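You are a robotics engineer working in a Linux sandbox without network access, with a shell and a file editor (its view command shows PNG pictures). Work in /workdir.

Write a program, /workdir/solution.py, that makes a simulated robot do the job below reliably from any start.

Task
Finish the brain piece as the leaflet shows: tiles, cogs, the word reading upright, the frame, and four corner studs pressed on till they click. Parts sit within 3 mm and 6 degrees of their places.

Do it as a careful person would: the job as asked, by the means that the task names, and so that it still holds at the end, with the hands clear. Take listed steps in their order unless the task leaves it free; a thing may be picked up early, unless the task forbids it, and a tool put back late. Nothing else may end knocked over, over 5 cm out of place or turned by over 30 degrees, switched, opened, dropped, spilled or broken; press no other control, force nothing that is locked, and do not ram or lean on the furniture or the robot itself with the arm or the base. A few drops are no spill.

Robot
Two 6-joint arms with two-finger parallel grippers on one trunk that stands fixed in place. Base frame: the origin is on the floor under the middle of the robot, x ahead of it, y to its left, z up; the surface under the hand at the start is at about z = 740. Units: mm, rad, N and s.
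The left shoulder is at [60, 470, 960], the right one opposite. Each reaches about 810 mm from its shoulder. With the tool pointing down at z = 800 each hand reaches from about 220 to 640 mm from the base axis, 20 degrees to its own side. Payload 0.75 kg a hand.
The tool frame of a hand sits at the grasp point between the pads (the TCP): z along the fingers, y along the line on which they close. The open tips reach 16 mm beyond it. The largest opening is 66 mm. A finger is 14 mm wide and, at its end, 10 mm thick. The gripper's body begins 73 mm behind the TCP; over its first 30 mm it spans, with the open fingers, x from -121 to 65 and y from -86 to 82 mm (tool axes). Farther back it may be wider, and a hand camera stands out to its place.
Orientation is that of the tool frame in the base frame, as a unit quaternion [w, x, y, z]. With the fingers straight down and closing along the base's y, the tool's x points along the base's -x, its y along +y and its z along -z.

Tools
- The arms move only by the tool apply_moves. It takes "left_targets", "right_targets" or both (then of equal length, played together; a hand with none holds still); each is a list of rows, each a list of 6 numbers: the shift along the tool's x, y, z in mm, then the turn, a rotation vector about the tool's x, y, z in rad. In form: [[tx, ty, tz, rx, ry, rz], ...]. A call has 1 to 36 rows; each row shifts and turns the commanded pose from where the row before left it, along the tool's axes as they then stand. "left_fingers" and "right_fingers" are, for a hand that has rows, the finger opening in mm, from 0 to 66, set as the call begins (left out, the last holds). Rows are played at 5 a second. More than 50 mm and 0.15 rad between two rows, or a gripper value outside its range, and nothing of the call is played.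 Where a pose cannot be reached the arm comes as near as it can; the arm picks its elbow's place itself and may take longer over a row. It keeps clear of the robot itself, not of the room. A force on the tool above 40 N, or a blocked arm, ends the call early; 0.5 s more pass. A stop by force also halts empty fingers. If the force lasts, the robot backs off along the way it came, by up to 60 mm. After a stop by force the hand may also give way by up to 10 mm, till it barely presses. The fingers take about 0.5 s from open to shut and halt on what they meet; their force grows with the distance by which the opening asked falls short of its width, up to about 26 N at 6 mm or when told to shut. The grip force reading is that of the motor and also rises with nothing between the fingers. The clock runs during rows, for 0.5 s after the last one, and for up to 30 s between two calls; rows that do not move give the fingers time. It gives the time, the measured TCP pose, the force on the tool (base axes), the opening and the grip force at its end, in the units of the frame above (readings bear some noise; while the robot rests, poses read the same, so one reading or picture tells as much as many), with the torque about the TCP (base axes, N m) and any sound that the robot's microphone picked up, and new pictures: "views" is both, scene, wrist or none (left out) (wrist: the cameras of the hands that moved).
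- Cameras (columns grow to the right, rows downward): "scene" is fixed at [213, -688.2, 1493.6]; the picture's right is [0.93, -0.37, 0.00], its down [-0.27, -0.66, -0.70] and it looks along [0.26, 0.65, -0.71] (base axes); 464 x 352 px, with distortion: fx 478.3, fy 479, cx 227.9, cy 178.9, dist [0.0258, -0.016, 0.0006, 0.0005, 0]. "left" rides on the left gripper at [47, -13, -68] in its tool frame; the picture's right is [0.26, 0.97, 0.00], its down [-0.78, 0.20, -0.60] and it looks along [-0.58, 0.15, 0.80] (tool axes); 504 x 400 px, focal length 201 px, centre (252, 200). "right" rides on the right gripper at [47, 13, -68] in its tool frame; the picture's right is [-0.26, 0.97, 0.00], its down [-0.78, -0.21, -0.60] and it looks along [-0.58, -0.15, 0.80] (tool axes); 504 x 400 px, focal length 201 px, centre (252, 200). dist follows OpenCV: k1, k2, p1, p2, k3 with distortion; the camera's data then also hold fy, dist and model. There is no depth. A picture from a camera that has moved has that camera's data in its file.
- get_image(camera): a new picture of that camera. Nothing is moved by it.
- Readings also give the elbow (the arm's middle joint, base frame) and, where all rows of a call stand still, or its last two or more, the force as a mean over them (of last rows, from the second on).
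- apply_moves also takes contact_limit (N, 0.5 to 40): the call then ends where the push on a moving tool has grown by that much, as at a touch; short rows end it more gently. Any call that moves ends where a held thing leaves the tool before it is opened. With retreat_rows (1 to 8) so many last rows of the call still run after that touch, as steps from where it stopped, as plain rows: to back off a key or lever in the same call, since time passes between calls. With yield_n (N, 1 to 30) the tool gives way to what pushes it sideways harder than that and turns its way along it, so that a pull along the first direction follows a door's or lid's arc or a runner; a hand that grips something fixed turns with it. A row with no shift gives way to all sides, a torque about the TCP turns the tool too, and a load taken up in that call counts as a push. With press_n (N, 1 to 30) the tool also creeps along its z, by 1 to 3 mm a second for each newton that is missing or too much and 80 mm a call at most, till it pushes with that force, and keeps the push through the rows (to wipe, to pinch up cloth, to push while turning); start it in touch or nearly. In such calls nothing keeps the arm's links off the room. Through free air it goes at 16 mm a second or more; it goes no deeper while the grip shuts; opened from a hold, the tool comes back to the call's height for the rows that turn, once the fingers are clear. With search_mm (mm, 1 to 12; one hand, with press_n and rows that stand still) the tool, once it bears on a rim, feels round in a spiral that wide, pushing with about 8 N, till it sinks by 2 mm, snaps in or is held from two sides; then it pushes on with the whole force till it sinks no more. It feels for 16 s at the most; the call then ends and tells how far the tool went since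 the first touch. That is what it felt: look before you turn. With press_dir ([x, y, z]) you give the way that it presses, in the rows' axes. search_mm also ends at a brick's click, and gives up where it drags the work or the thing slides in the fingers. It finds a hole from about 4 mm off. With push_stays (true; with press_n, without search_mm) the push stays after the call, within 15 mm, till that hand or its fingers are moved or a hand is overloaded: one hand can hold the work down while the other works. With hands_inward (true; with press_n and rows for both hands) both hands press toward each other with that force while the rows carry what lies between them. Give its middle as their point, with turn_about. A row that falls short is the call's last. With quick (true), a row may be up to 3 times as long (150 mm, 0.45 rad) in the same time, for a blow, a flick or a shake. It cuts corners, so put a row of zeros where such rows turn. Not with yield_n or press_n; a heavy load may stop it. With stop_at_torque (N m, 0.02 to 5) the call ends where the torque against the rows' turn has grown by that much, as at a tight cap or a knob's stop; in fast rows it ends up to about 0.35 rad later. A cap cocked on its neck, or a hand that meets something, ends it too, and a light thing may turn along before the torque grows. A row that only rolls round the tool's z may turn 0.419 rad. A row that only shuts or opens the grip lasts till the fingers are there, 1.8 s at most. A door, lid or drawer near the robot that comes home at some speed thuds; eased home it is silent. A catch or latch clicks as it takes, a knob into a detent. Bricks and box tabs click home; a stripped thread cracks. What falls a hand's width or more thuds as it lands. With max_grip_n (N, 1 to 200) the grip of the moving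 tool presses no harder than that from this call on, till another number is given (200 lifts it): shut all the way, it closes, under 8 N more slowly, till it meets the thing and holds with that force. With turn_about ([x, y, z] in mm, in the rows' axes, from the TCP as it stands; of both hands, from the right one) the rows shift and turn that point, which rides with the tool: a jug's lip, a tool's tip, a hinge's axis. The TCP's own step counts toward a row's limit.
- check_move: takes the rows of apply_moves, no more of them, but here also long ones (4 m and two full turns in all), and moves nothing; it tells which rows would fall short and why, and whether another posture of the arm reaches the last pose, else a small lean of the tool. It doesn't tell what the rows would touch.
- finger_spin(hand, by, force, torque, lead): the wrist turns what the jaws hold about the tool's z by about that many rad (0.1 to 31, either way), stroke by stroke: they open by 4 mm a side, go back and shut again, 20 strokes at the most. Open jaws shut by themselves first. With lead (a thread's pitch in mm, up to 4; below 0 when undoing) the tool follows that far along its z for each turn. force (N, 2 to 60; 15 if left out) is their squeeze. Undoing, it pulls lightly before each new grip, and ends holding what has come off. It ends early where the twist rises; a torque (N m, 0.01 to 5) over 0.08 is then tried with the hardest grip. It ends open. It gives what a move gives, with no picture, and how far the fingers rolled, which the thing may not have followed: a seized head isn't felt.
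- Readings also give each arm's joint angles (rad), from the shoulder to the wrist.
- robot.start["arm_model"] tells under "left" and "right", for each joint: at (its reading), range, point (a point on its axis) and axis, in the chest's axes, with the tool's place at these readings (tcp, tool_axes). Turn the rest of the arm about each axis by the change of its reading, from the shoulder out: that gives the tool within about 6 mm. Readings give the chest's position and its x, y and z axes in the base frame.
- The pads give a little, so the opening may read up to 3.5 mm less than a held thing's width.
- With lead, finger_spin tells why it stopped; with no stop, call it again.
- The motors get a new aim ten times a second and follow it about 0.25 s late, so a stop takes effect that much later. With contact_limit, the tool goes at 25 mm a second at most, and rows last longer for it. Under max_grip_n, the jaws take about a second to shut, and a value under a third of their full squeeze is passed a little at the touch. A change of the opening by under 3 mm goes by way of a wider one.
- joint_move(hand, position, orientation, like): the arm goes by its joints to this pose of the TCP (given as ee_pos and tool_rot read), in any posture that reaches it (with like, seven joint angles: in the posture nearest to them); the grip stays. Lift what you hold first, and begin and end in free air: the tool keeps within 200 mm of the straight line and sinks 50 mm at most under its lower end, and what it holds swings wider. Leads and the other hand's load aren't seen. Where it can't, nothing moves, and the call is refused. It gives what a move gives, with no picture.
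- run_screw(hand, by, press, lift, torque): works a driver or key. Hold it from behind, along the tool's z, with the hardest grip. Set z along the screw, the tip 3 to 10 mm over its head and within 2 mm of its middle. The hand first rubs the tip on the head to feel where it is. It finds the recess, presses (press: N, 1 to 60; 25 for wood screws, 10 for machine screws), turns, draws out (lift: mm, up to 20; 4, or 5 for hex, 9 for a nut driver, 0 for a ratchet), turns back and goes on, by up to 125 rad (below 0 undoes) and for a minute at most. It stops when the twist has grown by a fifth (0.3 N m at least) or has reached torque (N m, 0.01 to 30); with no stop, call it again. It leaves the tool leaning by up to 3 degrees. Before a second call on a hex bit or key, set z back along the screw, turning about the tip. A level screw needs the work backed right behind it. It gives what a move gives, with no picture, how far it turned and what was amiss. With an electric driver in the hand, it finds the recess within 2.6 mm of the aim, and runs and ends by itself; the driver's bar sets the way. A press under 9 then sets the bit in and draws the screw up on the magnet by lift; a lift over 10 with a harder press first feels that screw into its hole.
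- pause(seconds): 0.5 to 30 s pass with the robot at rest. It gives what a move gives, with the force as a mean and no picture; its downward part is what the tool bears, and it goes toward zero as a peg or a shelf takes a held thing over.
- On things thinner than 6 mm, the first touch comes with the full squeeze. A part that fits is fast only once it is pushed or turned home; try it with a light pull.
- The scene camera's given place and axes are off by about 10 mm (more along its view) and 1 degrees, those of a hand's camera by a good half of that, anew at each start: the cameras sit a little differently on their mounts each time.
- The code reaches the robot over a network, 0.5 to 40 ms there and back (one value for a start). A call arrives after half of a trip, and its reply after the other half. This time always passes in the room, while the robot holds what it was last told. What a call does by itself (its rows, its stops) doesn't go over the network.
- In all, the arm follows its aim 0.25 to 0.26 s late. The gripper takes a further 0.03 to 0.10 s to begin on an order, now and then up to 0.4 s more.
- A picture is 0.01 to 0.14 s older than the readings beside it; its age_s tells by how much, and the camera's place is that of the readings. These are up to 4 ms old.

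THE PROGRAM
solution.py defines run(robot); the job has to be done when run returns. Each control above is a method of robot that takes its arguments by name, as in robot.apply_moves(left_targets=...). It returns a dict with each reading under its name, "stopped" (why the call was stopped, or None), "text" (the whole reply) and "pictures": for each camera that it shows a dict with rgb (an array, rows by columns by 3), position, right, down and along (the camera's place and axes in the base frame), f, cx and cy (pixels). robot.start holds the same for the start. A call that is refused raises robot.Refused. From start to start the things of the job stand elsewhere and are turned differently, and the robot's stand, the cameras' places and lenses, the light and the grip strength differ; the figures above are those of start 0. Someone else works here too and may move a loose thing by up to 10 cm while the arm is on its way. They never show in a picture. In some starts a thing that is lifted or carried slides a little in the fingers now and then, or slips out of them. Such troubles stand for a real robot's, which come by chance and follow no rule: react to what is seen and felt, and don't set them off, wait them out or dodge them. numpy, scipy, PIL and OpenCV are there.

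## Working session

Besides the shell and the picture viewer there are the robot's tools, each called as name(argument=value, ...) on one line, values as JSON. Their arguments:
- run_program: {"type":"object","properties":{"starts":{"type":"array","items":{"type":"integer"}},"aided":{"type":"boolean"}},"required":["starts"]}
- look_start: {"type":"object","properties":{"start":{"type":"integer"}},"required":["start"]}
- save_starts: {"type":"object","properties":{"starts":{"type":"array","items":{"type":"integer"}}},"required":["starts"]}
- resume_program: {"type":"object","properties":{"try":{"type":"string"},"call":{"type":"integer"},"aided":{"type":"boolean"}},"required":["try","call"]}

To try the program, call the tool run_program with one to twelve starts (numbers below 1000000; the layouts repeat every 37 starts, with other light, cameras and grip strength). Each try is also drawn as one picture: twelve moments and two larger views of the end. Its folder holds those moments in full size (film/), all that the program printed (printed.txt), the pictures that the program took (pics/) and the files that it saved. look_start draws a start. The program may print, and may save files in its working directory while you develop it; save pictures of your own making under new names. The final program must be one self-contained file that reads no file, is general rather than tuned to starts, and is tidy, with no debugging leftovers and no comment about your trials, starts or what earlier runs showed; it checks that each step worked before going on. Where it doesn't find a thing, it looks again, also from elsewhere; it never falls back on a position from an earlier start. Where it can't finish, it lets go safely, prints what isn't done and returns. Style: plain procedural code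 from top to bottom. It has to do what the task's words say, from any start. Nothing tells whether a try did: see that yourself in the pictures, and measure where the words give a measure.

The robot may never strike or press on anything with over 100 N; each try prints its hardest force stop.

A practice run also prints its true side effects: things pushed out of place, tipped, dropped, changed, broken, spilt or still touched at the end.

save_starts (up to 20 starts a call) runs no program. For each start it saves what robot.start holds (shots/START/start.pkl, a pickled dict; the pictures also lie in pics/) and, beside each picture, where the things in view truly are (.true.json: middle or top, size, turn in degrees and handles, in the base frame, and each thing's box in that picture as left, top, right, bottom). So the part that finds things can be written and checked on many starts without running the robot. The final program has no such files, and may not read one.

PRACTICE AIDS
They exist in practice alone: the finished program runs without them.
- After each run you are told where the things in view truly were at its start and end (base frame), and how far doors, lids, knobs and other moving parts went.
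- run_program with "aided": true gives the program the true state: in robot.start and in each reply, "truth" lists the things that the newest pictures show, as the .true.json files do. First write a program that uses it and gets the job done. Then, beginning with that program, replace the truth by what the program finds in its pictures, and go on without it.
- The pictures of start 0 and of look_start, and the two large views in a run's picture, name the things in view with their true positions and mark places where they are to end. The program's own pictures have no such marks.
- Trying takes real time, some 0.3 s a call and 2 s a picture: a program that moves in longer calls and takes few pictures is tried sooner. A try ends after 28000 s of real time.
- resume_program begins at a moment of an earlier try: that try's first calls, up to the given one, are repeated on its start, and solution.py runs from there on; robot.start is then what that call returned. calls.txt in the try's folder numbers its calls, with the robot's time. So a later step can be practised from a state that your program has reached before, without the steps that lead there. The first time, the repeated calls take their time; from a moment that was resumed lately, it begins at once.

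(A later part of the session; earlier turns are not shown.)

```bash
cd /workdir; grep -v "lower\|travel\|hover\|inspect" runs/011_start12/notes.txt | cut -c1-250 | awk -F'|' '$1>=0' | grep -v "^left_\|^right\|^chest\|^time" | head -150
```

```text
18|55|59 SURVEY True [403.15  -3.03] -90.16895731642722 [('teal bar', '0.92', 474, 406), ('teal bar', '0.89', 508, 284), ('red bar', '0.89', 508, -248), ('red bar', '0.86', 566, -250), ('word', '0.67', 384, -248), ('large cog', '0.91', 444, 160), ('s
18|55|59 STEP 0 red tile
20|71|73   plan right final True gap 5 rough False lean 0 0 [379.04 -39.86 776.7 ]
29|85|84   closed w 16.5 of 17.0 [-2.03 -0.46 -1.3 ] 32.9
30|86|87   held 0.92 n 38 w 16.3 [ 0.24  0.42 -0.08] [-0.63 -0.25 -0.05]
31|90|91   held 0.92 n 38 w 16.3 [0.15 0.51 0.12] [ 0.16 -0.05 -0.02]
31|90|91   panel 0.91 n 145 [-0.    0.37  0.17] [-0.08 -0.13  0.04]
44|100|105   held 0.68 n 49 w 16.3 [-0.27 -2.36  0.19] [-0.18  0.36 -0.49]
44|100|105   left 1.2
46|103|109   aim check [ 6.23  3.51 19.54 -0.03  0.03  0.  ]
47|104|110   check 0.92 [ 0.46 -0.24  2.17 -0.7   0.02 -0.45]
47|104|110 STEP 1 teal tile
50|116|124   plan left final True gap 5 rough False lean 26 25 [445.25 -36.78 778.99]
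58|129|134   closed w 16.3 of 17.0 [ 2.58 -0.84  1.71] 33.2
59|131|137   held 0.80 n 50 w 16.3 [ 0.14  0.71 -0.41] [-0.56 -0.04  0.02]
60|135|142   held 0.84 n 50 w 16.3 [ 0.35  0.56 -0.58] [-0.03 -0.04  0.11]
60|135|142   panel 0.89 n 131 [-0.19  0.09 -0.26] [ 0.19 -0.12 -0.06]
74|145|155   held 0.57 n 50 w 16.2 [ 0.13 -0.29 -0.3 ] [ 0.22 -0.02 -0.47]
74|145|155   left 0.8
76|149|160   aim check [14.88 -3.31 18.86  0.02  0.03 -0.01]
77|150|161   check 0.88 [-1.01 -0.04  2.5  -1.78  2.14 -0.42]
77|150|161 STEP 2 small cog
80|162|176   plan right final True gap 5 rough False lean 30 30 [396.76  47.6  781.33]
88|174|187   closed w 29.3 of 32.0 [ 3.95 -0.54  1.15] 32.8
89|176|190   held 0.86 n 46 w 29.3 [-0.15 -0.44  0.42] [-1.58 -0.1  -0.62]
90|180|195   held 0.90 n 47 w 29.3 [-0.48 -0.14 -1.47] [-0.03 -0.05  0.  ]
90|180|195   panel 0.88 n 140 [ 0.2   0.25 -0.18] [0.09 0.26 0.14]
107|193|212   held 0.85 n 44 w 28.9 [-3.71  0.77 -4.85] [-0.76  0.36  0.38]
107|193|212   left 1.3
109|196|215   aim check [18.96 -1.08 16.05  0.    0.04  0.01]
110|198|217   check 0.86 [ 1.61  0.27  0.4  -0.12 -0.04  0.44]
110|198|217 STEP 3 large cog
113|209|230   plan left final True gap 5 rough False lean 0 0 [359.31  42.35 779.  ]
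122|222|242   closed w 45.3 of 48.0 [-1.06 -0.06 -1.29] 32.5
123|224|245   held 0.81 n 68 w 45.3 [ 0.03  0.09 -0.  ] [-0.38 -0.01  0.08]
124|228|250   held 0.79 n 68 w 45.3 [-0.07  0.09 -0.03] [0.01 0.02 0.02]
124|228|250   panel 0.95 n 249 [0.29 0.66 0.07] [-0.02  0.03 -0.1 ]
139|239|265   held 0.79 n 68 w 45.3 [-0.22 -0.16  0.12] [ 0.07  0.05 -0.19]
139|239|265   left 0.6
141|242|267   aim check [ 4.27  2.47 17.2  -0.02  0.03 -0.  ]
142|243|269   check 0.83 [ 0.18  0.08  0.77  0.72 -0.04  0.05]
142|243|269 STEP 4 word
145|254|280   plan right final True gap 5 rough False lean 0 0 [345.09 -21.36 773.2 ]
153|267|290   closed w 14.5 of 16.0 [0.4  0.66 0.83] 33.0
154|269|293   held 0.87 n 105 w 14.5 [-0.32 -0.29 -0.35] [-0.4  -0.02 -0.41]
155|273|297   held 0.87 n 104 w 14.5 [-0.28 -0.18  0.29] [ 0.05 -0.07 -0.29]
155|273|297   panel 0.97 n 74 [0.57 1.4  0.2 ] [-0.17 -0.19 -0.04]
167|283|309   held 0.96 n 85 w 14.5 [ 0.14 -4.72  0.05] [-0.74  0.01 -0.36]
167|283|309   left 2.7
169|286|312   aim check [ 6.78  3.02 21.01 -0.02  0.04  0.  ]
170|287|314   check 0.62 [ 2.59  0.55  5.54  4.5  -5.5  -0.53]
170|287|314 STEP 5 teal bar
173|297|328   plan left final True gap 5 rough False lean 0 0 [443.91  84.85 779.2 ]
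181|313|339   closed w 22.7 of 24.0 [-2.46  0.21  0.54] 33.0
182|315|341   held 0.75 n 112 w 22.7 [0.11 0.12 0.04] [ 0.36  0.03 -0.56]
183|322|348   held 0.70 n 112 w 22.7 [-0.17  0.   -0.08] [-0.12  0.03 -0.24]
183|322|348   panel 0.98 n 112 [-0.17  1.27  0.22] [ 0.28  0.05 -0.09]
203|338|368   held 0.68 n 112 w 22.7 [ 0.03 -0.2  -0.06] [-0.04  0.13  0.23]
203|338|368   left -0.6
205|341|370   aim check [-2.86 -4.16 17.89  0.03 -0.03  0.  ]
206|342|372   check 0.77 [ 0.13 -0.42 -0.86  0.3   0.19  0.21]
206|342|372 STEP 6 teal bar
208|350|390   plan left final False gap 5 rough False lean 9 5 [254.   -78.07 763.92]
216|371|405   closed w 22.9 of 24.0 [ 0.25 -0.68  0.26] 33.0
217|372|407   held 0.77 n 111 w 22.9 [ 0.31 -0.11  0.19] [-0.29 -0.21 -0.39]
218|378|414   held 0.75 n 112 w 22.9 [ 0.21 -0.04 -0.1 ] [-0.16  0.08  0.44]
226|395|431   plan right final True gap 5 rough False lean 0 0 [362.39 -90.91 779.2 ]
236|411|443   closed w 22.8 of 24.0 [0.87 0.4  1.14] 32.6
237|412|446   held 0.79 n 138 w 22.8 [-1.06  0.39 -0.38] [ 0.21  0.17 -1.14]
238|418|451   held 0.78 n 134 w 22.8 [0.29 0.15 0.03] [-0.05  0.03 -0.19]
238|418|452   panel 1.00 n 33 [0.39 1.03 0.08] [0.04 0.08 0.03]
259|434|471   held 0.72 n 140 w 22.8 [-0.15 -0.22  0.19] [-0.01 -0.12  0.05]
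259|434|471   left 0.4
261|437|473   aim check [ 3.4  -5.43 13.01  0.03  0.02  0.01]
262|438|475   check 0.89 [ 0.24 -0.38 -0.68  0.57 -0.66  0.07]
262|438|475 STEP 7 red bar
264|444|484   plan right final True gap 5 rough False lean 0 0 [314.98 -59.27 779.2 ]
273|457|500   closed w 22.8 of 24.0 [1.23 3.36 0.12] 33.3
274|459|504   held 0.83 n 142 w 22.8 [ 0.09  0.09 -1.11] [-0.1   0.86 -0.88]
275|464|511   held 0.82 n 150 w 22.8 [-0.26 -0.05  0.04] [ 0.01 -0.06  0.16]
275|464|511   panel 1.00 n 51 [0.33 1.49 0.24] [-0.03 -0.04 -0.07]
295|479|541   held 0.49 n 160 w 22.7 [ 0.57 -0.34  0.76] [ 0.02 -0.72 -1.09]
295|479|541   left 2.6
297|483|547   aim check [ 6.37  2.54 13.18 -0.02  0.03  0.01]
298|484|549   check 0.68 [ 1.31 -1.96  6.61 -4.77 -2.01 -0.4 ]
298|484|549 STEP 8 red bar
300|490|559   plan right final True gap 5 rough False lean 10 10 [491.   -54.65 780.52]
310|504|574   closed w 22.8 of 24.0 [-0.63 -0.11 -2.88] 32.9
311|506|578   held 0.87 n 162 w 22.8 [ 1.36  0.44 -0.33] [-0.38 -0.15 -1.09]
312|510|584   held 0.87 n 162 w 22.8 [ 0.42  0.01 -0.11] [ 0.07 -0.07 -0.01]
312|510|584   panel 0.98 n 48 [ 1.51  1.35 -0.17] [-0.05  0.07 -0.23]
326|521|604   held 0.80 n 159 w 22.8 [ 0.24  0.08 -0.07] [ 0.01  0.04 -0.12]
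326|521|604   left 8.4
328|524|607   aim check [ 9.18  4.49 19.89 -0.04  0.02  0.01]
329|526|609   check 0.91 [ 0.26 -0.11 -0.32 -0.24 -0.45  0.16]
329|526|609 STEP 9 stud
332|536|622   plan left final True gap 5 rough False lean 0 0 [317.15  82.2  792.2 ]
341|547|635   closed w 17.9 of 19.0 [ 0.04 -0.6   0.31] 33.3
342|549|637   held 0.83 n 21 w 17.9 [ 0.01 -0.11  0.01] [-0.39  0.14  0.21]
343|552|642   held 0.54 n 21 w 17.9 [ 0.01 -0.08 -0.12] [-0.1  -0.08 -0.04]
343|552|642   panel 0.92 n 94 [1.33 0.87 0.88] [ 0.23  0.44 -0.14]
353|564|664   spiral 1.8
356|567|671   held 0.48 n 21 w 17.9 [ 0.03 -0.07 -0.09] [-0.04  0.18 -0.09]
356|567|671   left 0.5
357|569|676   pressed 8 [ 1.68 -0.88 -1.86] [0.8, -1.3, 10.8] 0.0, 1.0]]
heard: snap {'stopped': None, 'time': 569.0, 'heard': 'snap'}
358|571|682   pressed 15 [ 2.42 -1.81 -3.17] [-1.6, 3.8, 18.4] 03, 0.0001, 1.0]] {'stopped': None, 'time': 571.2}
359|573|688   pressed 22 [ 2.75 -2.34 -3.27] [-4.0, 6.1, 26.7] 04, 0.0001, 1.0]] {'stopped': None, 'time': 573.3}
360|576|695   pressed 30 [ 2.9  -3.27 -3.57] [-5.4, 10.3, 35.0] 06, 0.0002, 1.0]] {'stopped': None, 'time': 575.5}
361|576|699   held 0.48 n 21 w 17.8 [ 0.06 -0.03 -0.12] [-0.23  0.3  -0.15]
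361|576|699   aim check [-6.4   0.76 -1.68 -0.   -0.03  0.01]
363|580|706   aim check [ 7.05  0.29 38.03  0.    0.03  0.  ]
364|581|708   check 0.51 [ 1.86 -1.74 -0.14  1.1   2.01  6.37]
364|581|708 STEP 10 stud
366|586|715   plan left final True gap 5 rough False lean 5 5 [492.87  83.24 792.92]
372|596|727   closed w 18.1 of 19.0 [ 2.98 -2.85  2.09] 32.7
373|597|730   held 0.74 n 22 w 17.8 [-0.01  0.11  0.04] [-0.77 -0.   -0.37]
374|602|737   held 0.76 n 22 w 17.8 [ 0.12 -0.23  0.33] [-0.75  0.04  0.62]
374|602|737   panel 0.97 n 33 [-0.01 -0.8  -0.67] [ 0.02 -0.01 -0.13]
377|609|751   spiral 1.8
378|610|754   held 0.46 n 22 w 18.0 [ 0.07 -0.03  0.13] [-0.09  0.22 -0.08]
378|610|754   left -0.4
379|612|758   pressed 8 [ 4.95 -0.68 -0.75] [14.4, -11.5, 11.9] 0.0, 1.0]] {'stopped': None, 'time': 612.1}
380|614|762   pressed 15 [ 5.55 -1.27 -1.35] [2.3, -0.3, 17.8] 04, 0.0001, 1.0]] {'stopped': None, 'time': 614.2}
381|616|768   pressed 22 [ 6.67 -2.4  -4.36] [-2.8, 4.5, 25.8] 06, 0.0001, 1.0]] {'stopped': None, 'time': 616.4}
382|618|773   pressed 30 [ 7.89 -3.37 -4.57] [-0.8, 2.5, 35.3] 09, 0.0002, 1.0]] {'stopped': None, 'time': 618.5}
383|620|776   held 0.41 n 21 w 18.0 [0.01 0.09 0.08] [-1.55  0.2  -0.57]
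383|620|776   aim check [-8.96  0.97 18.22 -0.   -0.05  0.01]
385|623|783   aim check [ 2.78  0.58 50.78  0.   -0.03 -0.  ]
386|624|786   check 0.13 [ 0.99 -0.51  1.06 -1.86  2.65  0.28]
386|624|786 STEP 11 stud
389|634|801   plan right final True gap 5 rough False lean 0 0 [315.8  -87.39 792.2 ]
394|648|819   plan right final True gap 5 rough False lean 0 0 [315.8  -87.39 792.2 ]
402|659|829   closed w 17.8 of 19.0 [1.01 1.38 0.74] 32.8
403|660|832   held 0.62 n 26 w 17.8 [-0.13  0.41  0.13] [-0.45 -0.22 -1.09]
404|664|836   held 0.66 n 26 w 17.8 [-0.06  0.    1.41] [-0.   -0.08  0.06]
404|664|836   panel 0.27 n 52 [ 1.07 -0.29 -0.13] [ 0.1  -0.28  0.05]
416|673|849   held 0.71 n 24 w 17.8 [ 0.05 -0.28 -0.03] [-0.22  0.07  0.55]
416|673|849   left -1.0
417|675|853   pressed 8 [ 1.7   0.82 -2.07] [-3.8, -8.0, 13.1] 0.0, 1.0]] {'stopped': None, 'time': 675.2}
418|677|857   pressed 15 [ 2.34  2.3  -2.5 ] [-2.3, -6.1, 19.0] 2, -0.0001, 1.0]] {'stopped': None, 'time': 677.4}
419|680|863   pressed 22 [ 3.39  3.83 -3.14] [-8.0, -14.2, 27.3] 3, -0.0001, 1.0]] {'stopped': None, 'time': 679.5}
420|681|867 STOPPED stopped in row 5 (right hand): the force on the tool passed its limit at 41 N (the readings are from after the stop); the commanded pose is now the measured one time: 681.0
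stops so far: 1, the hardest at 41 N
stopped in row 5 (right hand): the force on the tool passed its limit at 41 N (the readings are from after the stop); the commanded pose is now the measured one
420|681|867   pressed 30 [ 3.69  4.63 -2.84] [4.0, 5.6, 4.9] 2, -0.0001, 1.0]]
stops so far: 1, the hardest at 41 N
stopped in row 5 (right hand): the force on the tool passed its limit at 41 N (the readings are from after the stop); the commanded pose is now the measured one {'stopped': 'stopped in row 5 (right hand): the force on the tool passed its limit at 41 
421|682|870   held 0.49 n 21 w 17.5 [-0.11 -0.14  0.34] [ 0.26 -0.17  0.1 ]
421|682|870   aim check [ 0.03  0.1  -0.1  -0.   -0.   -0.  ]
```

```bash
cd /workdir; f=runs/011_start12/notes.txt; for r in "22 29" "31 44" "80 88" "90 107" "155 167" "183 203" "275 295" "312 326" "343 356" "367 378"; do set -- $r; awk -F'|' -v a=$1 -v b=$2 '$1>=a && $1<=b && /lower|spiral/ {print $1, $3}' $f | sed 's/  */ /g; s/\[ /[/g' | cut -d' ' -f1,3- | sed 's/lower //; s/behind/b/'; echo; done
```

```text
22 20.4 b 0.0 [0.71 -1.31] [0.57 0.33 -0.84] [-1.3, -0.4, 5.0]
23 16.7 b 0.5 [1.05 -1.13] [0.4 0.31 -0.56] [2.5, 1.8, 6.6]
24 11.6 b 0.0 [0.4 -0.7] [0.12 0.22 -0.13] [1.4, 1.9, 6.0]
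25 8.0 b 0.6 [-0.01 0.03] [0.11 0.19 -0.16] [1.0, 3.0, 7.3]
26 2.8 b 0.0 [0.93 0.62] [0.22 -0.01 0.05] [-2.3, -0.5, 5.3]
27 -1.4 b 0.0 [1.95 1.72] [0.5 -0.39 0.03] [-6.6, -5.8, 5.2]

31 26.3 b 0.0 [-1.12 1.87] [0.66 0.5 -0.15] [2.5, 2.2, 5.3]
32 23.3 b 0.0 [-0.27 1.1 ] [0.54 0.51 -0.16] [2.9, 3.1, 5.4]
33 20.6 b 0.0 [2.35 -0.51] [0.05 -0.15 -0.03] [-5.1, -5.6, 5.9]
34 18.2 b 0.0 [2.23 0.58] [0.22 -0.33 -0.04] [-7.8, -7.5, 4.2]
35 13.4 b 0.0 [1.56 1.61] [0.47 -0.58 -0.06] [-13.1, -14.9, 4.2]
36 11.1 b 0.0 [0.64 0.65] [0.21 -0.35 -0.08] [-11.5, -14.0, 4.4]
37 8.5 b 0.0 [-0.23 -0.16] [0.21 -0.36 -0.09] [-12.2, -14.7, 5.4]
38 6.5 b 0.0 [-0.3 -0.57] [0.21 -0.36 -0.1 ] [-11.7, -14.8, 5.0]
39 4.0 b 0.0 [-0.67 -0.68] [0.21 -0.37 -0.12] [-12.3, -15.9, 4.3]
40 2.5 b 0.4 [-1.12 -0.92] [0.2 -0.21 -0.13] [-9.6, -13.4, 5.3]
41 2.2 b 2.1 [-1.31 -0.93] [0.2 -0.21 0.03] [-4.2, -5.5, 8.0]
42 0.9 b 2.8 [-1.39 -1.03] [0.19 -0.21 0.02] [-5.8, -5.9, 9.3]
43 0.8 b 3.6 [-1.43 -1.05] [0.12 -0.3 0.02] [-6.1, -7.4, 10.2]

82 19.2 b 0.0 [1.13 -0.47] [-0.03 -0.49 0.1 ] [1.9, 1.0, 6.1]
83 15.6 b 0.7 [0.64 -0.3 ] [-0.23 0.1 -0.06] [4.2, 2.0, 5.7]
84 8.7 b 0.0 [2.24 0.82] [0.11 -0.29 -0.04] [-10.5, -8.5, 6.7]
85 1.9 b 0.0 [2.01 0.72] [0.24 -0.37 -0.04] [-19.0, -15.6, 6.1]
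86 -0.3 b 0.0 [-0.19 -0.81] [0.11 -0.3 -0.04] [-22.6, -16.5, 4.8]

90 35.2 b 0.0 [-0.95 -1.91] [-0.14 0.77 0.01] [1.7, 2.3, 6.0]
91 31.7 b 0.0 [1.04 -0.15] [-0.01 0.47 -0.13] [-1.9, -2.3, 4.4]
92 29.1 b 0.0 [2.24 0.04] [0.14 0.27 -0.21] [-5.9, -7.4, 3.9]
93 24.9 b 0.0 [1.85 1.39] [0.42 -0. -0.19] [-13.1, -16.7, 1.7]
94 21.1 b 0.0 [0.04 0.91] [0.48 -0.11 -0.21] [-12.3, -16.6, 4.9]
95 18.4 b 0.0 [0.22 -0.04] [0.19 -0.32 0.16] [-10.0, -12.5, 5.1]
96 17.8 b 1.4 [-0.44 -0.78] [-0.02 -0.19 0.14] [-4.9, -6.4, 6.2]
97 15.8 b 1.4 [-0.37 -0.65] [0.04 -0.29 0.12] [-5.0, -4.7, 5.0]
98 15.9 b 3.5 [-0.91 -1.79] [-0.35 -0.14 0.19] [2.2, 3.5, 6.5]
99 13.3 b 2.9 [0.09 -0.74] [-0.37 -0.16 0.15] [3.3, 4.5, 5.7]
100 10.0 b 1.6 [0.69 -0.38] [-0.27 -0.33 -0.43] [-5.7, -8.0, 3.3]
101 6.7 b 0.3 [0.67 1.01] [-0.06 -0.48 -0.45] [-6.6, -9.0, 4.4]
102 5.9 b 1.5 [0.79 0.8 ] [-0.07 -0.48 -0.45] [-3.4, -3.1, 5.5]
103 2.9 b 0.5 [1.14 0.87] [-0.11 -0.65 -0.51] [-2.4, -2.6, 5.7]
104 2.3 b 1.9 [1.1 0.52] [-0.32 -0.53 -0.53] [0.6, 1.8, 5.3]
105 1.3 b 2.9 [0.73 0.81] [-0.32 -0.53 -0.54] [-0.9, -0.1, 8.6]
106 1.3 b 4.2 [0.53 0.72] [-0.31 -0.5 -0.69] [-3.6, -4.2, 9.9]

155 24.2 b 0.0 [-1.52 2.9 ] [-0.05 0.45 0.32] [0.2, -0.6, 5.3]
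156 20.4 b 0.0 [-0.36 3.67] [0.33 0.23 0.28] [-9.6, -15.8, 3.9]
157 17.0 b 0.0 [-0.44 0.27] [0.08 0.15 0.2 ] [-10.6, -17.1, 2.5]
158 14.8 b 0.0 [0.73 0.41] [0.33 -0.1 0.12] [-7.4, -14.4, 3.6]
159 12.4 b 0.0 [1.08 0.84] [0.4 -0.18 0.1 ] [-11.0, -17.0, 3.4]
160 9.8 b 0.0 [0.81 0.34] [0.41 -0.2 -0.07] [-10.2, -17.4, 4.7]
161 8.3 b 0.5 [0.42 -0.67] [0.41 -0.19 -0.07] [-11.4, -17.4, 4.7]
162 7.5 b 1.7 [-0.96 -4.65] [-0.65 0.02 -0.28] [1.1, 2.5, 5.0]
163 3.7 b 0.0 [-0.74 -2.56] [-0.58 0.07 -0.33] [8.0, 14.0, 5.5]
164 3.4 b 1.7 [-0.75 -2.61] [-0.66 0.15 -0.34] [6.7, 9.4, 9.0]
165 3.1 b 3.4 [-0.75 -2.72] [-0.66 0.15 -0.34] [4.2, 8.2, 8.8]
166 2.9 b 5.2 [-0.85 -2.92] [-0.66 0.15 -0.34] [2.8, 5.8, 11.2]

183 42.8 b 0.0 [-1.19 1.46] [0.09 -0.04 0.03] [3.2, -1.9, 5.2]
184 39.6 b 0.0 [0.42 -0.02] [0.06 -0.31 0.22] [5.2, -5.1, 4.4]
185 39.2 b 1.5 [-0.07 0.39] [0.06 -0.08 0.23] [2.7, -1.9, 5.2]
186 36.5 b 0.8 [0.18 -0.47] [-0.06 -0.2 0.23] [-0.5, 0.3, 4.0]
187 32.4 b 0.0 [0.06 -0.39] [0.07 -0.08 -0.21] [4.6, -3.6, 4.6]
188 31.3 b 0.9 [-0.19 -0.01] [0.07 0.03 -0.33] [-1.0, 1.5, 3.0]
189 28.9 b 0.6 [0.96 -0.03] [-0.05 -0.31 0.02] [-3.1, 3.6, 3.8]
190 26.8 b 0.4 [0.52 0.03] [0.07 -0.2 0.14] [-2.1, 2.2, 3.9]
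191 23.6 b 0.0 [1.11 -0.57] [-0.16 -0.43 0.14] [-11.5, 10.8, 2.2]
192 21.3 b 0.0 [0.88 -0.23] [-0.04 -0.32 0.15] [-6.3, 5.6, 3.6]
193 19.0 b 0.0 [0.73 -0.28] [-0.16 -0.44 0.15] [-6.1, 5.9, 4.3]
194 17.2 b 0.2 [0.19 0.06] [-0.04 -0.32 0.15] [-4.5, 3.2, 3.3]
195 16.5 b 1.5 [-0.29 0.76] [0.18 -0.09 0.16] [2.6, -1.8, 5.6]
196 14.0 b 0.9 [-0.24 0.65] [0.19 -0.21 0.16] [-0.4, -0.2, 4.6]
197 10.1 b 0.0 [0.21 0.24] [-0.04 -0.33 0.17] [-6.2, 5.0, 3.6]
198 8.0 b 0.0 [-0.22 0.99] [0.07 -0.21 0.17] [-1.7, 2.4, 3.9]
199 7.2 b 1.2 [-0.32 0.53] [0.19 -0.21 0.17] [4.2, -2.1, 5.4]
200 5.3 b 1.3 [-0.11 0.93] [0.19 -0.21 0.18] [2.6, -2.3, 4.3]
201 2.7 b 0.7 [-0.4 1.02] [0.19 -0.21 0.18] [2.7, -2.6, 5.6]
202 -0.0 b 0.0 [-0.14 0.88] [0.08 -0.1 0.19] [3.7, -3.1, 6.5]

275 37.5 b 0.0 [-1.96 1.16] [0.24 0.16 0.2 ] [-0.7, -1.0, 5.1]
276 36.6 b 1.1 [-2.03 0.94] [0.02 0.21 0.22] [1.8, 1.9, 5.0]
277 34.5 b 1.0 [-0.5 0.32] [0.01 0.21 0.11] [3.1, 2.4, 5.4]
278 32.1 b 0.6 [-0.49 0.31] [0.08 0.28 0.09] [2.5, 1.4, 5.8]
279 29.3 b 0.0 [0.18 -0.02] [0.07 0.27 0.07] [1.8, 0.2, 5.0]
280 27.2 b 0.0 [0. -0.15] [-0.01 0.18 0.05] [1.6, 2.6, 5.0]
281 24.7 b 0.0 [0.41 -0.06] [0.06 0.25 0.02] [2.1, 1.9, 5.2]
282 23.0 b 0.3 [0.35 -0.58] [0.05 0.24 0.01] [2.1, 1.6, 5.7]
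283 20.3 b 0.0 [0.54 -0.4 ] [0.05 0.23 -0.01] [0.7, 0.9, 5.4]
284 18.1 b 0.0 [0.11 -0.72] [0.04 0.22 0.06] [0.9, 2.3, 5.8]
285 17.1 b 1.0 [0.65 -0.33] [0.03 0.21 0.04] [1.3, 2.8, 4.7]
286 14.8 b 0.7 [0.2 -0.8] [-0.05 0.28 0.02] [1.2, 0.2, 6.8]
287 11.4 b 0.0 [0.29 -0.37] [0.03 0.18 -0.08] [-1.6, -1.9, 5.3]
288 9.2 b 0.0 [0.03 -0.41] [-0.06 0.08 -0.02] [1.2, 1.9, 5.6]
289 8.3 b 1.0 [0.33 -0.75] [-0.06 0.24 -0.28] [-1.3, -2.4, 6.4]
290 7.1 b 1.8 [0.16 -0.76] [-0.06 0.24 -0.29] [2.0, 1.5, 8.7]
291 5.0 b 1.7 [0.44 -0.7 ] [-0.31 0.29 -0.49] [2.3, 2.0, 7.6]
292 3.0 b 1.7 [0.42 -0.62] [-0.32 0.28 -0.42] [2.2, 1.8, 7.4]
293 1.6 b 2.3 [0.36 -0.63] [-0.32 0.27 -0.43] [-2.5, -5.5, 12.4]
294 1.6 b 3.9 [0.36 -0.63] [-0.32 0.27 -0.43] [-4.2, -7.7, 12.1]

312 36.4 b 0.0 [-0.26 3.5 ] [0.45 0.59 0.12] [4.7, 2.6, 4.9]
313 30.2 b 0.0 [2.41 3.22] [0.58 -0.06 -0.1 ] [-21.5, -17.4, 2.3]
314 28.2 b 0.0 [0.28 0.71] [0.18 0.19 -0.08] [-22.0, -19.1, 1.4]
315 25.9 b 0.0 [0.02 0.41] [0.17 0.18 -0.09] [-22.5, -19.4, 2.5]
316 24.0 b 0.1 [-0.36 -0.05] [0.26 0.11 -0.08] [-22.3, -17.5, 3.1]
317 24.2 b 2.3 [-0.06 -1.24] [0.09 0.28 -0.24] [-8.3, -7.0, 3.9]
318 22.9 b 3.0 [-1.17 -2.3 ] [-0.16 0.67 -0.08] [4.3, 2.8, 5.6]
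319 19.5 b 1.6 [1.5 -1.53] [-0.16 0.01 -0.17] [5.5, 4.8, 4.7]
320 17.2 b 1.3 [0.67 -0.04] [-0.16 -0. -0.2 ] [5.3, 4.1, 4.2]
321 16.3 b 2.4 [0.85 -0.06] [-0.24 -0.09 -0.21] [-6.7, -4.7, 5.4]
322 13.4 b 1.5 [0.5 -0.08] [-0.26 -0.11 0.01] [-5.3, -4.6, 4.3]
323 11.8 b 1.9 [0.48 0.12] [-0.26 -0.11 -0.17] [-5.0, -2.7, 4.2]
324 9.5 b 1.6 [0.26 0.13] [-0.18 -0.03 -0.17] [-1.7, -2.7, 7.0]
325 9.6 b 3.7 [0.21 -0.04] [-0.34 -0.04 -0.18] [-7.1, -6.3, 7.6]

343 25.9 b 0.0 [0.52 1.43] [0.58 0.16 0. ] [2.5, -2.1, 5.8]
344 21.6 b 0.0 [1.6 0.17] [0.17 -0.1 0.14] [-2.9, 4.7, 2.9]
345 19.7 b 0.0 [1.94 -0.21] [-0.04 -0.25 0.14] [-4.2, 5.1, 3.6]
346 16.4 b 0.0 [1.35 -1.19] [-0.29 -0.24 -0.01] [-4.3, 7.1, 3.5]
347 12.9 b 0.0 [1.14 -1.34] [-0.4 -0.44 -0.27] [-9.7, 11.5, 3.9]
348 11.1 b 0.2 [0.09 -0.34] [-0.44 -0.29 -0.16] [-8.9, 12.3, 3.5]
349 8.9 b 0.0 [-0.71 0.66] [-0.13 -0.2 -0.16] [-5.1, 7.4, 4.3]
350 8.7 b 1.8 [-2.11 1.89] [0.19 0.14 0.01] [-0.8, 0.3, 4.7]
351 7.1 b 2.2 [-2.45 1.74] [0.31 0.34 -0.09] [4.3, -5.0, 8.6]
352 7.0 b 4.1 [-2.55 1.84] [0.31 0.34 -0.09] [0.5, -1.3, 10.5]
353 spiral 1.8
353 1.7 b 0.0 [-1.19 0.06] [0.19 0.13 0.38] [-1.2, 1.8, 1.6]
354 1.6 b 1.1 [-1.09 0.06] [0.19 0.13 0.38] [-0.9, 1.1, 3.8]
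355 0.6 b 1.4 [-1.29 0.22] [0.35 0.17 0.28] [-1.1, 0.8, 5.4]

368 2.4 b 0.0 [-2.16 0.51] [0.16 0.67 -0.3 ] [-6.2, 11.0, 14.2]
369 2.4 b 2.4 [-2.13 0.64] [0.28 0.54 -0.32] [-7.4, 15.6, 16.4]
370 2.4 b 4.7 [-2.09 0.85] [0.34 0.4 -0.31] [-8.0, 18.4, 20.2]
374 7.3 b 0.0 [-0.59 0.63] [0.39 0.29 0. ] [-2.5, 1.4, 12.1]
375 7.3 b 2.0 [-0.8 0.78] [0.54 0.34 0.1 ] [-13.9, 10.4, 11.2]
376 7.3 b 4.0 [-1.28 1.13] [0.63 0.55 0.1 ] [-2.6, 1.7, 14.3]
377 spiral 1.8
377 -0.5 b 0.0 [-4.39 0.86] [0.68 0.65 -0.15] [12.0, -10.0, 8.1]
```

View /workdir/runs/011_start12/film.png

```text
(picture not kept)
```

```bash
cd /workdir; ls; ls src dev runs; wc -l src/*.py; cat dev/build.sh; cat dev/wrap.py
```

```text
__pycache__
dev
pics
runs
shots
solution.py
src
start0
dev:
G.pkl
__pycache__
a.png
an1.py
an2.py
an3.py
an4.py
b.png
ba.py
base.py
build.sh
c.png
c1.py
c2.py
c3.py
c4.py
c5.py
core.py
cover.py
d1.py
fing.py
fing2.py
j2.py
j3.py
j4.py
j5.py
jl.py
kin.py
lay0.png
lay1.png
lines.pkl
m_scene0.png
m_scene1.png
m_scene2.png
mont.py
only.py
p1.py
panelfit.py
plot.py
plotlay.py
r1.py
rect0.py
res.py
show.py
sn.py
t1.py
t2.py
t3.py
tracked.pkl
tracked2.pkl
trk0.py
truth0.pkl
truth_tab.py
truth_tab.txt
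v_left.png
v_right.png
v_scene.png
wrap.py
x1.py
x2.py
x3.py
x4.py
zoom.py

runs:
003_start28
004_start0
005_start22
005_start5
005_start9
006_start12
006_start28
006_start3
006_start9
007_start12
008_start12
009_start12
010_start5
011_start12
011_start5

src:
10_geometry.py
20_arm.py
30_shapes.py
35_parts.py
40_fit.py
50_calib.py
55_survey.py
60_detect.py
65_recognise.py
70_plan.py
75_hand.py
90_main.py
   95 src/10_geometry.py
  208 src/20_arm.py
  122 src/30_shapes.py
   84 src/35_parts.py
  212 src/40_fit.py
  135 src/50_calib.py
   45 src/55_survey.py
  159 src/60_detect.py
   78 src/65_recognise.py
  214 src/70_plan.py
  235 src/75_hand.py
   53 src/90_main.py
 1640 total
#!/bin/bash
# usage: build.sh [extra files...]  -> solution.py with debug wrapper ; build.sh final -> clean file
cd /workdir; cat src/*.py | grep -v '#DBG' > dev/core.py
if [ "$1" = final ]; then cp dev/core.py solution.py; else cat src/*.py dev/wrap.py "$@" > solution.py; fi
python3 -m py_compile solution.py dev/core.py


# ======== dev wrapper
import pickle, time, os
ONLY = range(13)
CALLS = [0, 0.0, time.time()]
class Logged:
    def __init__(s, robot):
        s.r = robot; s.start = robot.start; s.Refused = robot.Refused; s.f = open('log.pkl', 'wb')
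    def __getattr__(s, name):
        def call(**a):
            r = getattr(s.r, name)(**a); CALLS[0] += 1; CALLS[1] = r.get('time', CALLS[1])
            pickle.dump((name, a, {k: v for k, v in r.items() if k != 'pictures'}), s.f); s.f.flush()
            return r
        return call
np.set_printoptions(suppress=True, linewidth=200, precision=2)
def note(*a):
    with open('notes.txt', 'a') as f: print('%d|%.0f|%.0f' % (CALLS[0], CALLS[1], time.time() - CALLS[2]), *a, file=f)
def snap(job, tag, view, items, others=()):
    name = lambda m: m.get('name', 'panel')
    with open('snaps.pkl', 'ab') as f:
        pickle.dump(dict(call=CALLS[0], tag=tag, view={k: v for k, v in view.items() if k != 'rgb'}, items=[(p, name(m)) for p, m in items], others=[(p, name(m)) for p, m in others],
                         errors={h: job[h]['errors'] for h in HANDS}, balance=job[view['hand']]['balance'], panel=job['panel']), f)
def checkpoint(job, number):
    pickle.dump({k: v for k, v in job.items() if k not in ('robot', 'reply')}, open('job%d.pkl' % number, 'wb'))
def keep(name, obj):
    pickle.dump(obj, open(name, 'wb'))
```

```bash
cd /workdir; cat src/10_geometry.py src/20_arm.py
```

```text
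"""Builds the brain piece: tiles, cogs, word, frame bars and corner studs.

The hand cameras measure everything. Known shapes are fitted to the edges in their pictures; the
panel serves as the target on which each arm is calibrated. Poses are 4x4 matrices, in mm and rad.
"""
from itertools import product

import cv2
import numpy as np
from scipy.spatial import ConvexHull
from scipy.spatial.transform import Rotation

HANDS = ("left", "right")
SIDE = {"left": 1.0, "right": -1.0}
DEG = np.pi / 180
UP = np.array([0.0, 0.0, 1.0])


# ---------------------------------------------------------------- poses

def pose(rot=np.eye(3), place=(0, 0, 0)):
    out = np.eye(4)
    out[:3, :3] = rot
    out[:3, 3] = place
    return out


def inverse(frame):
    return pose(frame[:3, :3].T, -frame[:3, :3].T @ frame[:3, 3])


def carry(frame, points):
    return np.asarray(points, float) @ frame[:3, :3].T + frame[:3, 3]


def shift(x, y, z):
    return pose(place=(x, y, z))


def twist(step):
    """The pose of a shift followed by a rotation vector."""
    return pose(cv2.Rodrigues(np.array(step[3:], float))[0], step[:3])


def untwist(frame):
    return np.r_[frame[:3, 3], Rotation.from_matrix(frame[:3, :3]).as_rotvec()]


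def rot_x(a):
    return np.array([[1, 0, 0], [0, np.cos(a), -np.sin(a)], [0, np.sin(a), np.cos(a)]])


def rot_y(a):
    return np.array([[np.cos(a), 0, np.sin(a)], [0, 1, 0], [-np.sin(a), 0, np.cos(a)]])


def rot_z(a):
    return np.array([[np.cos(a), -np.sin(a), 0], [np.sin(a), np.cos(a), 0], [0, 0, 1]])


def level(x, y, z, yaw):
    return pose(rot_z(yaw), (x, y, z))


def yaw_of(frame):
    return np.arctan2(frame[1, 0], frame[0, 0])


def tilt_of(frame):
    return np.arccos(np.clip(frame[2, 2], -1, 1))


def wrap(angle, period=2 * np.pi):
    return (angle + period / 2) % period - period / 2


def unit(vectors):
    return vectors / (np.linalg.norm(vectors, axis=-1, keepdims=True) + 1e-12)


def tool_rot(heading, lean):
    """Fingers down, their tips leaning toward the heading, which is also where the camera looks."""
    return rot_z(heading) @ rot_y(-lean) @ np.diag([-1.0, 1.0, -1.0])


def heading_of(tool):
    return np.arctan2(-tool[0, 1], tool[1, 1])


def frame_shift_matrix(frame):
    """Turns a small twist given in a frame into the same motion given in its parent."""
    rot, place = frame[:3, :3], frame[:3, 3]
    return np.block([[rot, np.cross(place, rot.T).T], [np.zeros((3, 3)), rot]])


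# ---------------------------------------------------------------- the arms

UPPER_ARM = np.array([60.0, 0.0, 300.0])
FOREARM = 300.0
HAND_LENGTH = 199.7
WRIST_TO_TOOL = np.array([[0, 0, 1], [0, 1, 0], [-1, 0, 0.0]])
MOST_REACH = 601.0
MOUNT = {"left": twist([47.5, -12.6, -68.0, -0.5443, -0.4190, 1.2650]),
         "right": twist([47.5, 12.6, -68.3, -0.4482, -0.5835, 1.7594])}
# How far an aim must lie below or above a joint's angle before friction lets the joint move.
DEAD_BAND = np.array([[-3, -38, -6, -5, -8, -5], [3, 8, 13, 5, 2, 5]]) * 1e-3
# Spread of an arm's errors: joint zeros, camera mount, shoulder pose, sag, link lengths.
ARM_SPREAD = np.r_[np.array([1, 1, 1.5, 3, 3, 3]) * DEG, [6, 6, 8], [0.6 * DEG] * 3,
                   [3, 3, 3], [0.25 * DEG] * 3, [0.4 * DEG] * 4, [0.7] * 2]


def shoulder(hand):
    return np.array([60.0, 470.0 * SIDE[hand], 960.0])


def azimuth(hand, place):
    away = place - shoulder(hand)
    return np.arctan2(away[1], away[0])


def forward(hand, joints, longer=(0, 0)):
    upper = rot_z(joints[0]) @ rot_y(joints[1])
    fore = upper @ rot_y(joints[2])
    wrist = fore @ rot_x(joints[3]) @ rot_y(joints[4]) @ rot_x(joints[5])
    place = (shoulder(hand) + upper @ (UPPER_ARM + longer[0] * UP) + fore[:, 0] * (FOREARM + longer[1])
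             + wrist[:, 0] * HAND_LENGTH)
    return pose(wrist @ WRIST_TO_TOOL, place)


def wrist_of(hand, tools):
    return tools[..., :3, 3] - HAND_LENGTH * tools[..., :3, 2] - shoulder(hand)


def wrist_reach(hand, tools):
    return np.linalg.norm(wrist_of(hand, tools), axis=-1)


def backward(hand, tools):
    """The joint angles of a tool pose, or of an array of them."""
    wrist, far, upper = wrist_of(hand, tools), wrist_reach(hand, tools), np.linalg.norm(UPPER_ARM)
    crank = np.arctan2(UPPER_ARM[0], UPPER_ARM[2])
    at_shoulder = np.arccos(np.clip((upper ** 2 + far ** 2 - FOREARM ** 2) / (2 * upper * far), -1, 1))
    at_elbow = np.arccos(np.clip((upper ** 2 + FOREARM ** 2 - far ** 2) / (2 * upper * FOREARM), -1, 1))
    swing = np.arctan2(wrist[..., 1], wrist[..., 0])
    lift = np.pi / 2 - np.arcsin(wrist[..., 2] / far) - at_shoulder - crank
    bend = np.pi / 2 - at_elbow + crank
    undo_forearm = Rotation.from_euler("zy", -np.stack([swing, lift + bend], -1).reshape(-1, 2)).as_matrix()
    rest = undo_forearm.reshape(tools[..., :3, :3].shape) @ tools[..., :3, :3] @ WRIST_TO_TOOL.T
    return np.stack([swing, lift, bend, np.arctan2(rest[..., 1, 0], -rest[..., 2, 0]),
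                     np.arccos(np.clip(rest[..., 0, 0], -1, 1)), np.arctan2(rest[..., 0, 1], rest[..., 0, 2])], -1)


def true_tool(hand, joints, errors):
    """Where the tool truly is at these joint readings."""
    pitch = joints[1] + joints[2]
    hand_lever = np.cos(pitch) * np.cos(joints[4]) - np.sin(pitch) * np.sin(joints[4]) * np.cos(joints[3])
    load = [0.7 * np.sin(joints[1] + 0.2) + 0.5 * np.cos(pitch), np.cos(pitch) + 0.3 * hand_lever,
            -np.cos(pitch) * np.sin(joints[4]) * np.sin(joints[3]), hand_lever]
    tool = forward(hand, joints + errors[:6] + np.r_[0, errors[18:22] * load, 0], errors[22:24])
    base = pose(place=shoulder(hand))
    return base @ twist(errors[12:18]) @ inverse(base) @ tool


def camera_mount(hand, errors):
    return MOUNT[hand] @ twist(errors[6:12])


def joints_for(job, hand, tool):
    """The joint readings at which the tool truly has this pose."""
    aim = tool
    for _ in range(4):
        joints = backward(hand, aim)
        aim = forward(hand, joints) @ inverse(true_tool(hand, joints, job[hand]["errors"])) @ tool
    return backward(hand, aim)


def tool_now(job, hand):
    return true_tool(hand, job[hand]["joints"], job[hand]["errors"])


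def read_pose(reply, hand):
    w, x, y, z = reply[hand + "_tool_rot"]
    rot = Rotation.from_quat([x, y, z, w]).as_matrix()
    return pose(rot, reply[hand + "_ee_pos"])


def take_readings(job, reply):
    for hand in HANDS:
        job[hand]["joints"] = backward(hand, read_pose(reply, hand))
        job[hand]["width"] = reply[hand + "_width"]
    job["reply"] = reply


def send(job, hand, aims, opening=None, look=False, **options):
    """Plays a list of aims as rows; a look returns the hand camera's view at their end."""
    arm, rows = job[hand], [] if aims else [[0.0] * 6] * 2
    for target in aims:
        step = untwist(inverse(arm["aim"]) @ target)
        pieces = int(max(np.linalg.norm(step[:3]) / 48, np.linalg.norm(step[3:]) / 0.145)) + 1
        for left in range(pieces, 0, -1):
            row = untwist(inverse(arm["aim"]) @ target) / left
            rows.append([float(value) for value in row])
            arm["aim"] = arm["aim"] @ twist(row)
    if opening is not None:
        options[hand + "_fingers"] = float(np.clip(opening, 0, 66))
    for first in range(0, len(rows), 36):
        last = first + 36 >= len(rows)
        reply = job["robot"].apply_moves(**{hand + "_targets": rows[first:first + 36]}, **options,
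                                         views="wrist" if look and last else "none")
        take_readings(job, reply)
        if reply["stopped"]:
            note("STOPPED", reply["stopped"], reply["text"])  #DBG
            print("The", hand, "arm was stopped:", reply["stopped"])
            arm["aim"] = read_pose(reply, hand)
            break
    if look:
        if hand not in reply["pictures"]:
            reply = job["robot"].get_image(camera=hand)
        return make_view(job, hand, reply["pictures"][hand])


def follow(job, hand, path, rest=2, **options):
    """Moves through joint readings, aiming past each by the dead band of the way that the joint turns."""
    arm = job[hand]
    band, before, aims = arm["band"], arm["joints"], []
    way = np.zeros(6)
    for joints in path:
        way = np.where(abs(joints - before) > 3e-4, np.sign(joints - before), way)
        offset = band.mean(0) + way * (band[1] - band[0]) / 2
        aims.append(forward(hand, joints + offset))
        before = joints
    view = send(job, hand, aims + aims[-1:] * rest, **options)
    short = path[-1] - arm["joints"]
    if not job["reply"]["stopped"] and abs(short).max() < 0.04:
        band += 0.3 * short * [1 - 0.7 * (way > 0), 1 - 0.7 * (way < 0)]
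    return view


def glide(hand, start, end, stride=35.0):
    """Tool poses along a straight line, turning the way round that the wrist allows."""
    headings = [wrap(heading_of(tool) - azimuth(hand, tool[:3, 3])) + azimuth(hand, tool[:3, 3])
                for tool in (start, end)]
    first, last = (rot_z(-heading) @ tool[:3, :3] for heading, tool in zip(headings, (start, end)))
    tip = Rotation.from_matrix(first.T @ last).as_rotvec()
    turn = np.hypot(headings[1] - headings[0], np.linalg.norm(tip))
    count = int(max(np.linalg.norm(end[:3, 3] - start[:3, 3]) / stride, turn / 0.125)) + 1
    tools = []
    for part in np.arange(1, count + 1) / count:
        rot = rot_z(headings[0] + part * (headings[1] - headings[0])) @ first @ cv2.Rodrigues(part * tip)[0]
        tool = pose(rot, start[:3, 3] + part * (end[:3, 3] - start[:3, 3]))
        excess = wrist_reach(hand, tool) - MOST_REACH
        if excess > 0 and part < 1:
            tool[:2, 3] -= excess * unit(wrist_of(hand, tool)[:2])
        tools.append(tool)
    return tools


def move(job, hand, tools, stride=35.0, **options):
    """Moves the tool in straight lines through true poses, slowing down at each."""
    path, start = [job[hand]["joints"]], tool_now(job, hand)
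    for tool in tools:
        path += [joints_for(job, hand, step) for step in glide(hand, start, tool, stride)]
        if abs(path[-1] - path[-2]).max() > 0.012:
            path[-1:] = [path[-2] + part * (path[-1] - path[-2]) for part in (0.6, 0.9, 1)]
        start = tool
    return follow(job, hand, path[1:], **options)


def nudge(job, hand, steps, turn=np.zeros(3), **options):
    """Shifts the aim to each of these offsets in base axes, after turning it by a rotation vector."""
    aim = job[hand]["aim"]
    rot = cv2.Rodrigues(turn)[0] @ aim[:3, :3]
    return send(job, hand, [pose(rot, aim[:3, 3] + step) for step in steps], **options)


def eased(job, hand):
    """The aim that ends a descent: friction would let the shoulder creep on."""
    band = job[hand]["band"]
    return forward(hand, backward(hand, job[hand]["aim"]) - np.eye(6)[1] * 0.4 * (band[1] - band[0]))


def lower(job, hand, carried, goal, stride, free=0.0, slant=np.zeros(2)):
    """Lowers a frame that rides with the tool to a goal in short steps; returns the height that is left.

    It is steered onto a line through the goal while it is higher than free, and stops where it is blocked.
    """
    behind, height = 0.0, np.inf
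    for _ in range(30):
        now = tool_now(job, hand) @ carried
        behind, height = max(behind + now[2, 3] - goal[2, 3] - height - 0.3, 0), now[2, 3] - goal[2, 3]
        miss = goal[:2, 3] + slant * height - now[:2, 3]
        turn = Rotation.from_matrix(goal[:3, :3] @ now[:3, :3].T).as_rotvec()
        note("    lower %.1f behind %.1f" % (height, behind), miss, turn / DEG, job["reply"][hand + "_force"])  #DBG
        if height < 0.7 or (behind > 3.5 and height < free + 3) or behind > 12 or job["reply"]["stopped"]:
            break
        down, steering = min(stride, height + 0.3), height > free + 0.3
        turn = 0.6 * turn * (abs(turn) > [0.007, 0.007, 0.002]) * steering
        aside = 0.75 * miss * steering - slant * down - np.cross(turn, now[:3, 3] - tool_now(job, hand)[:3, 3])[:2]
        nudge(job, hand, [np.r_[aside, -down]], turn)
        height -= down
    return height
```

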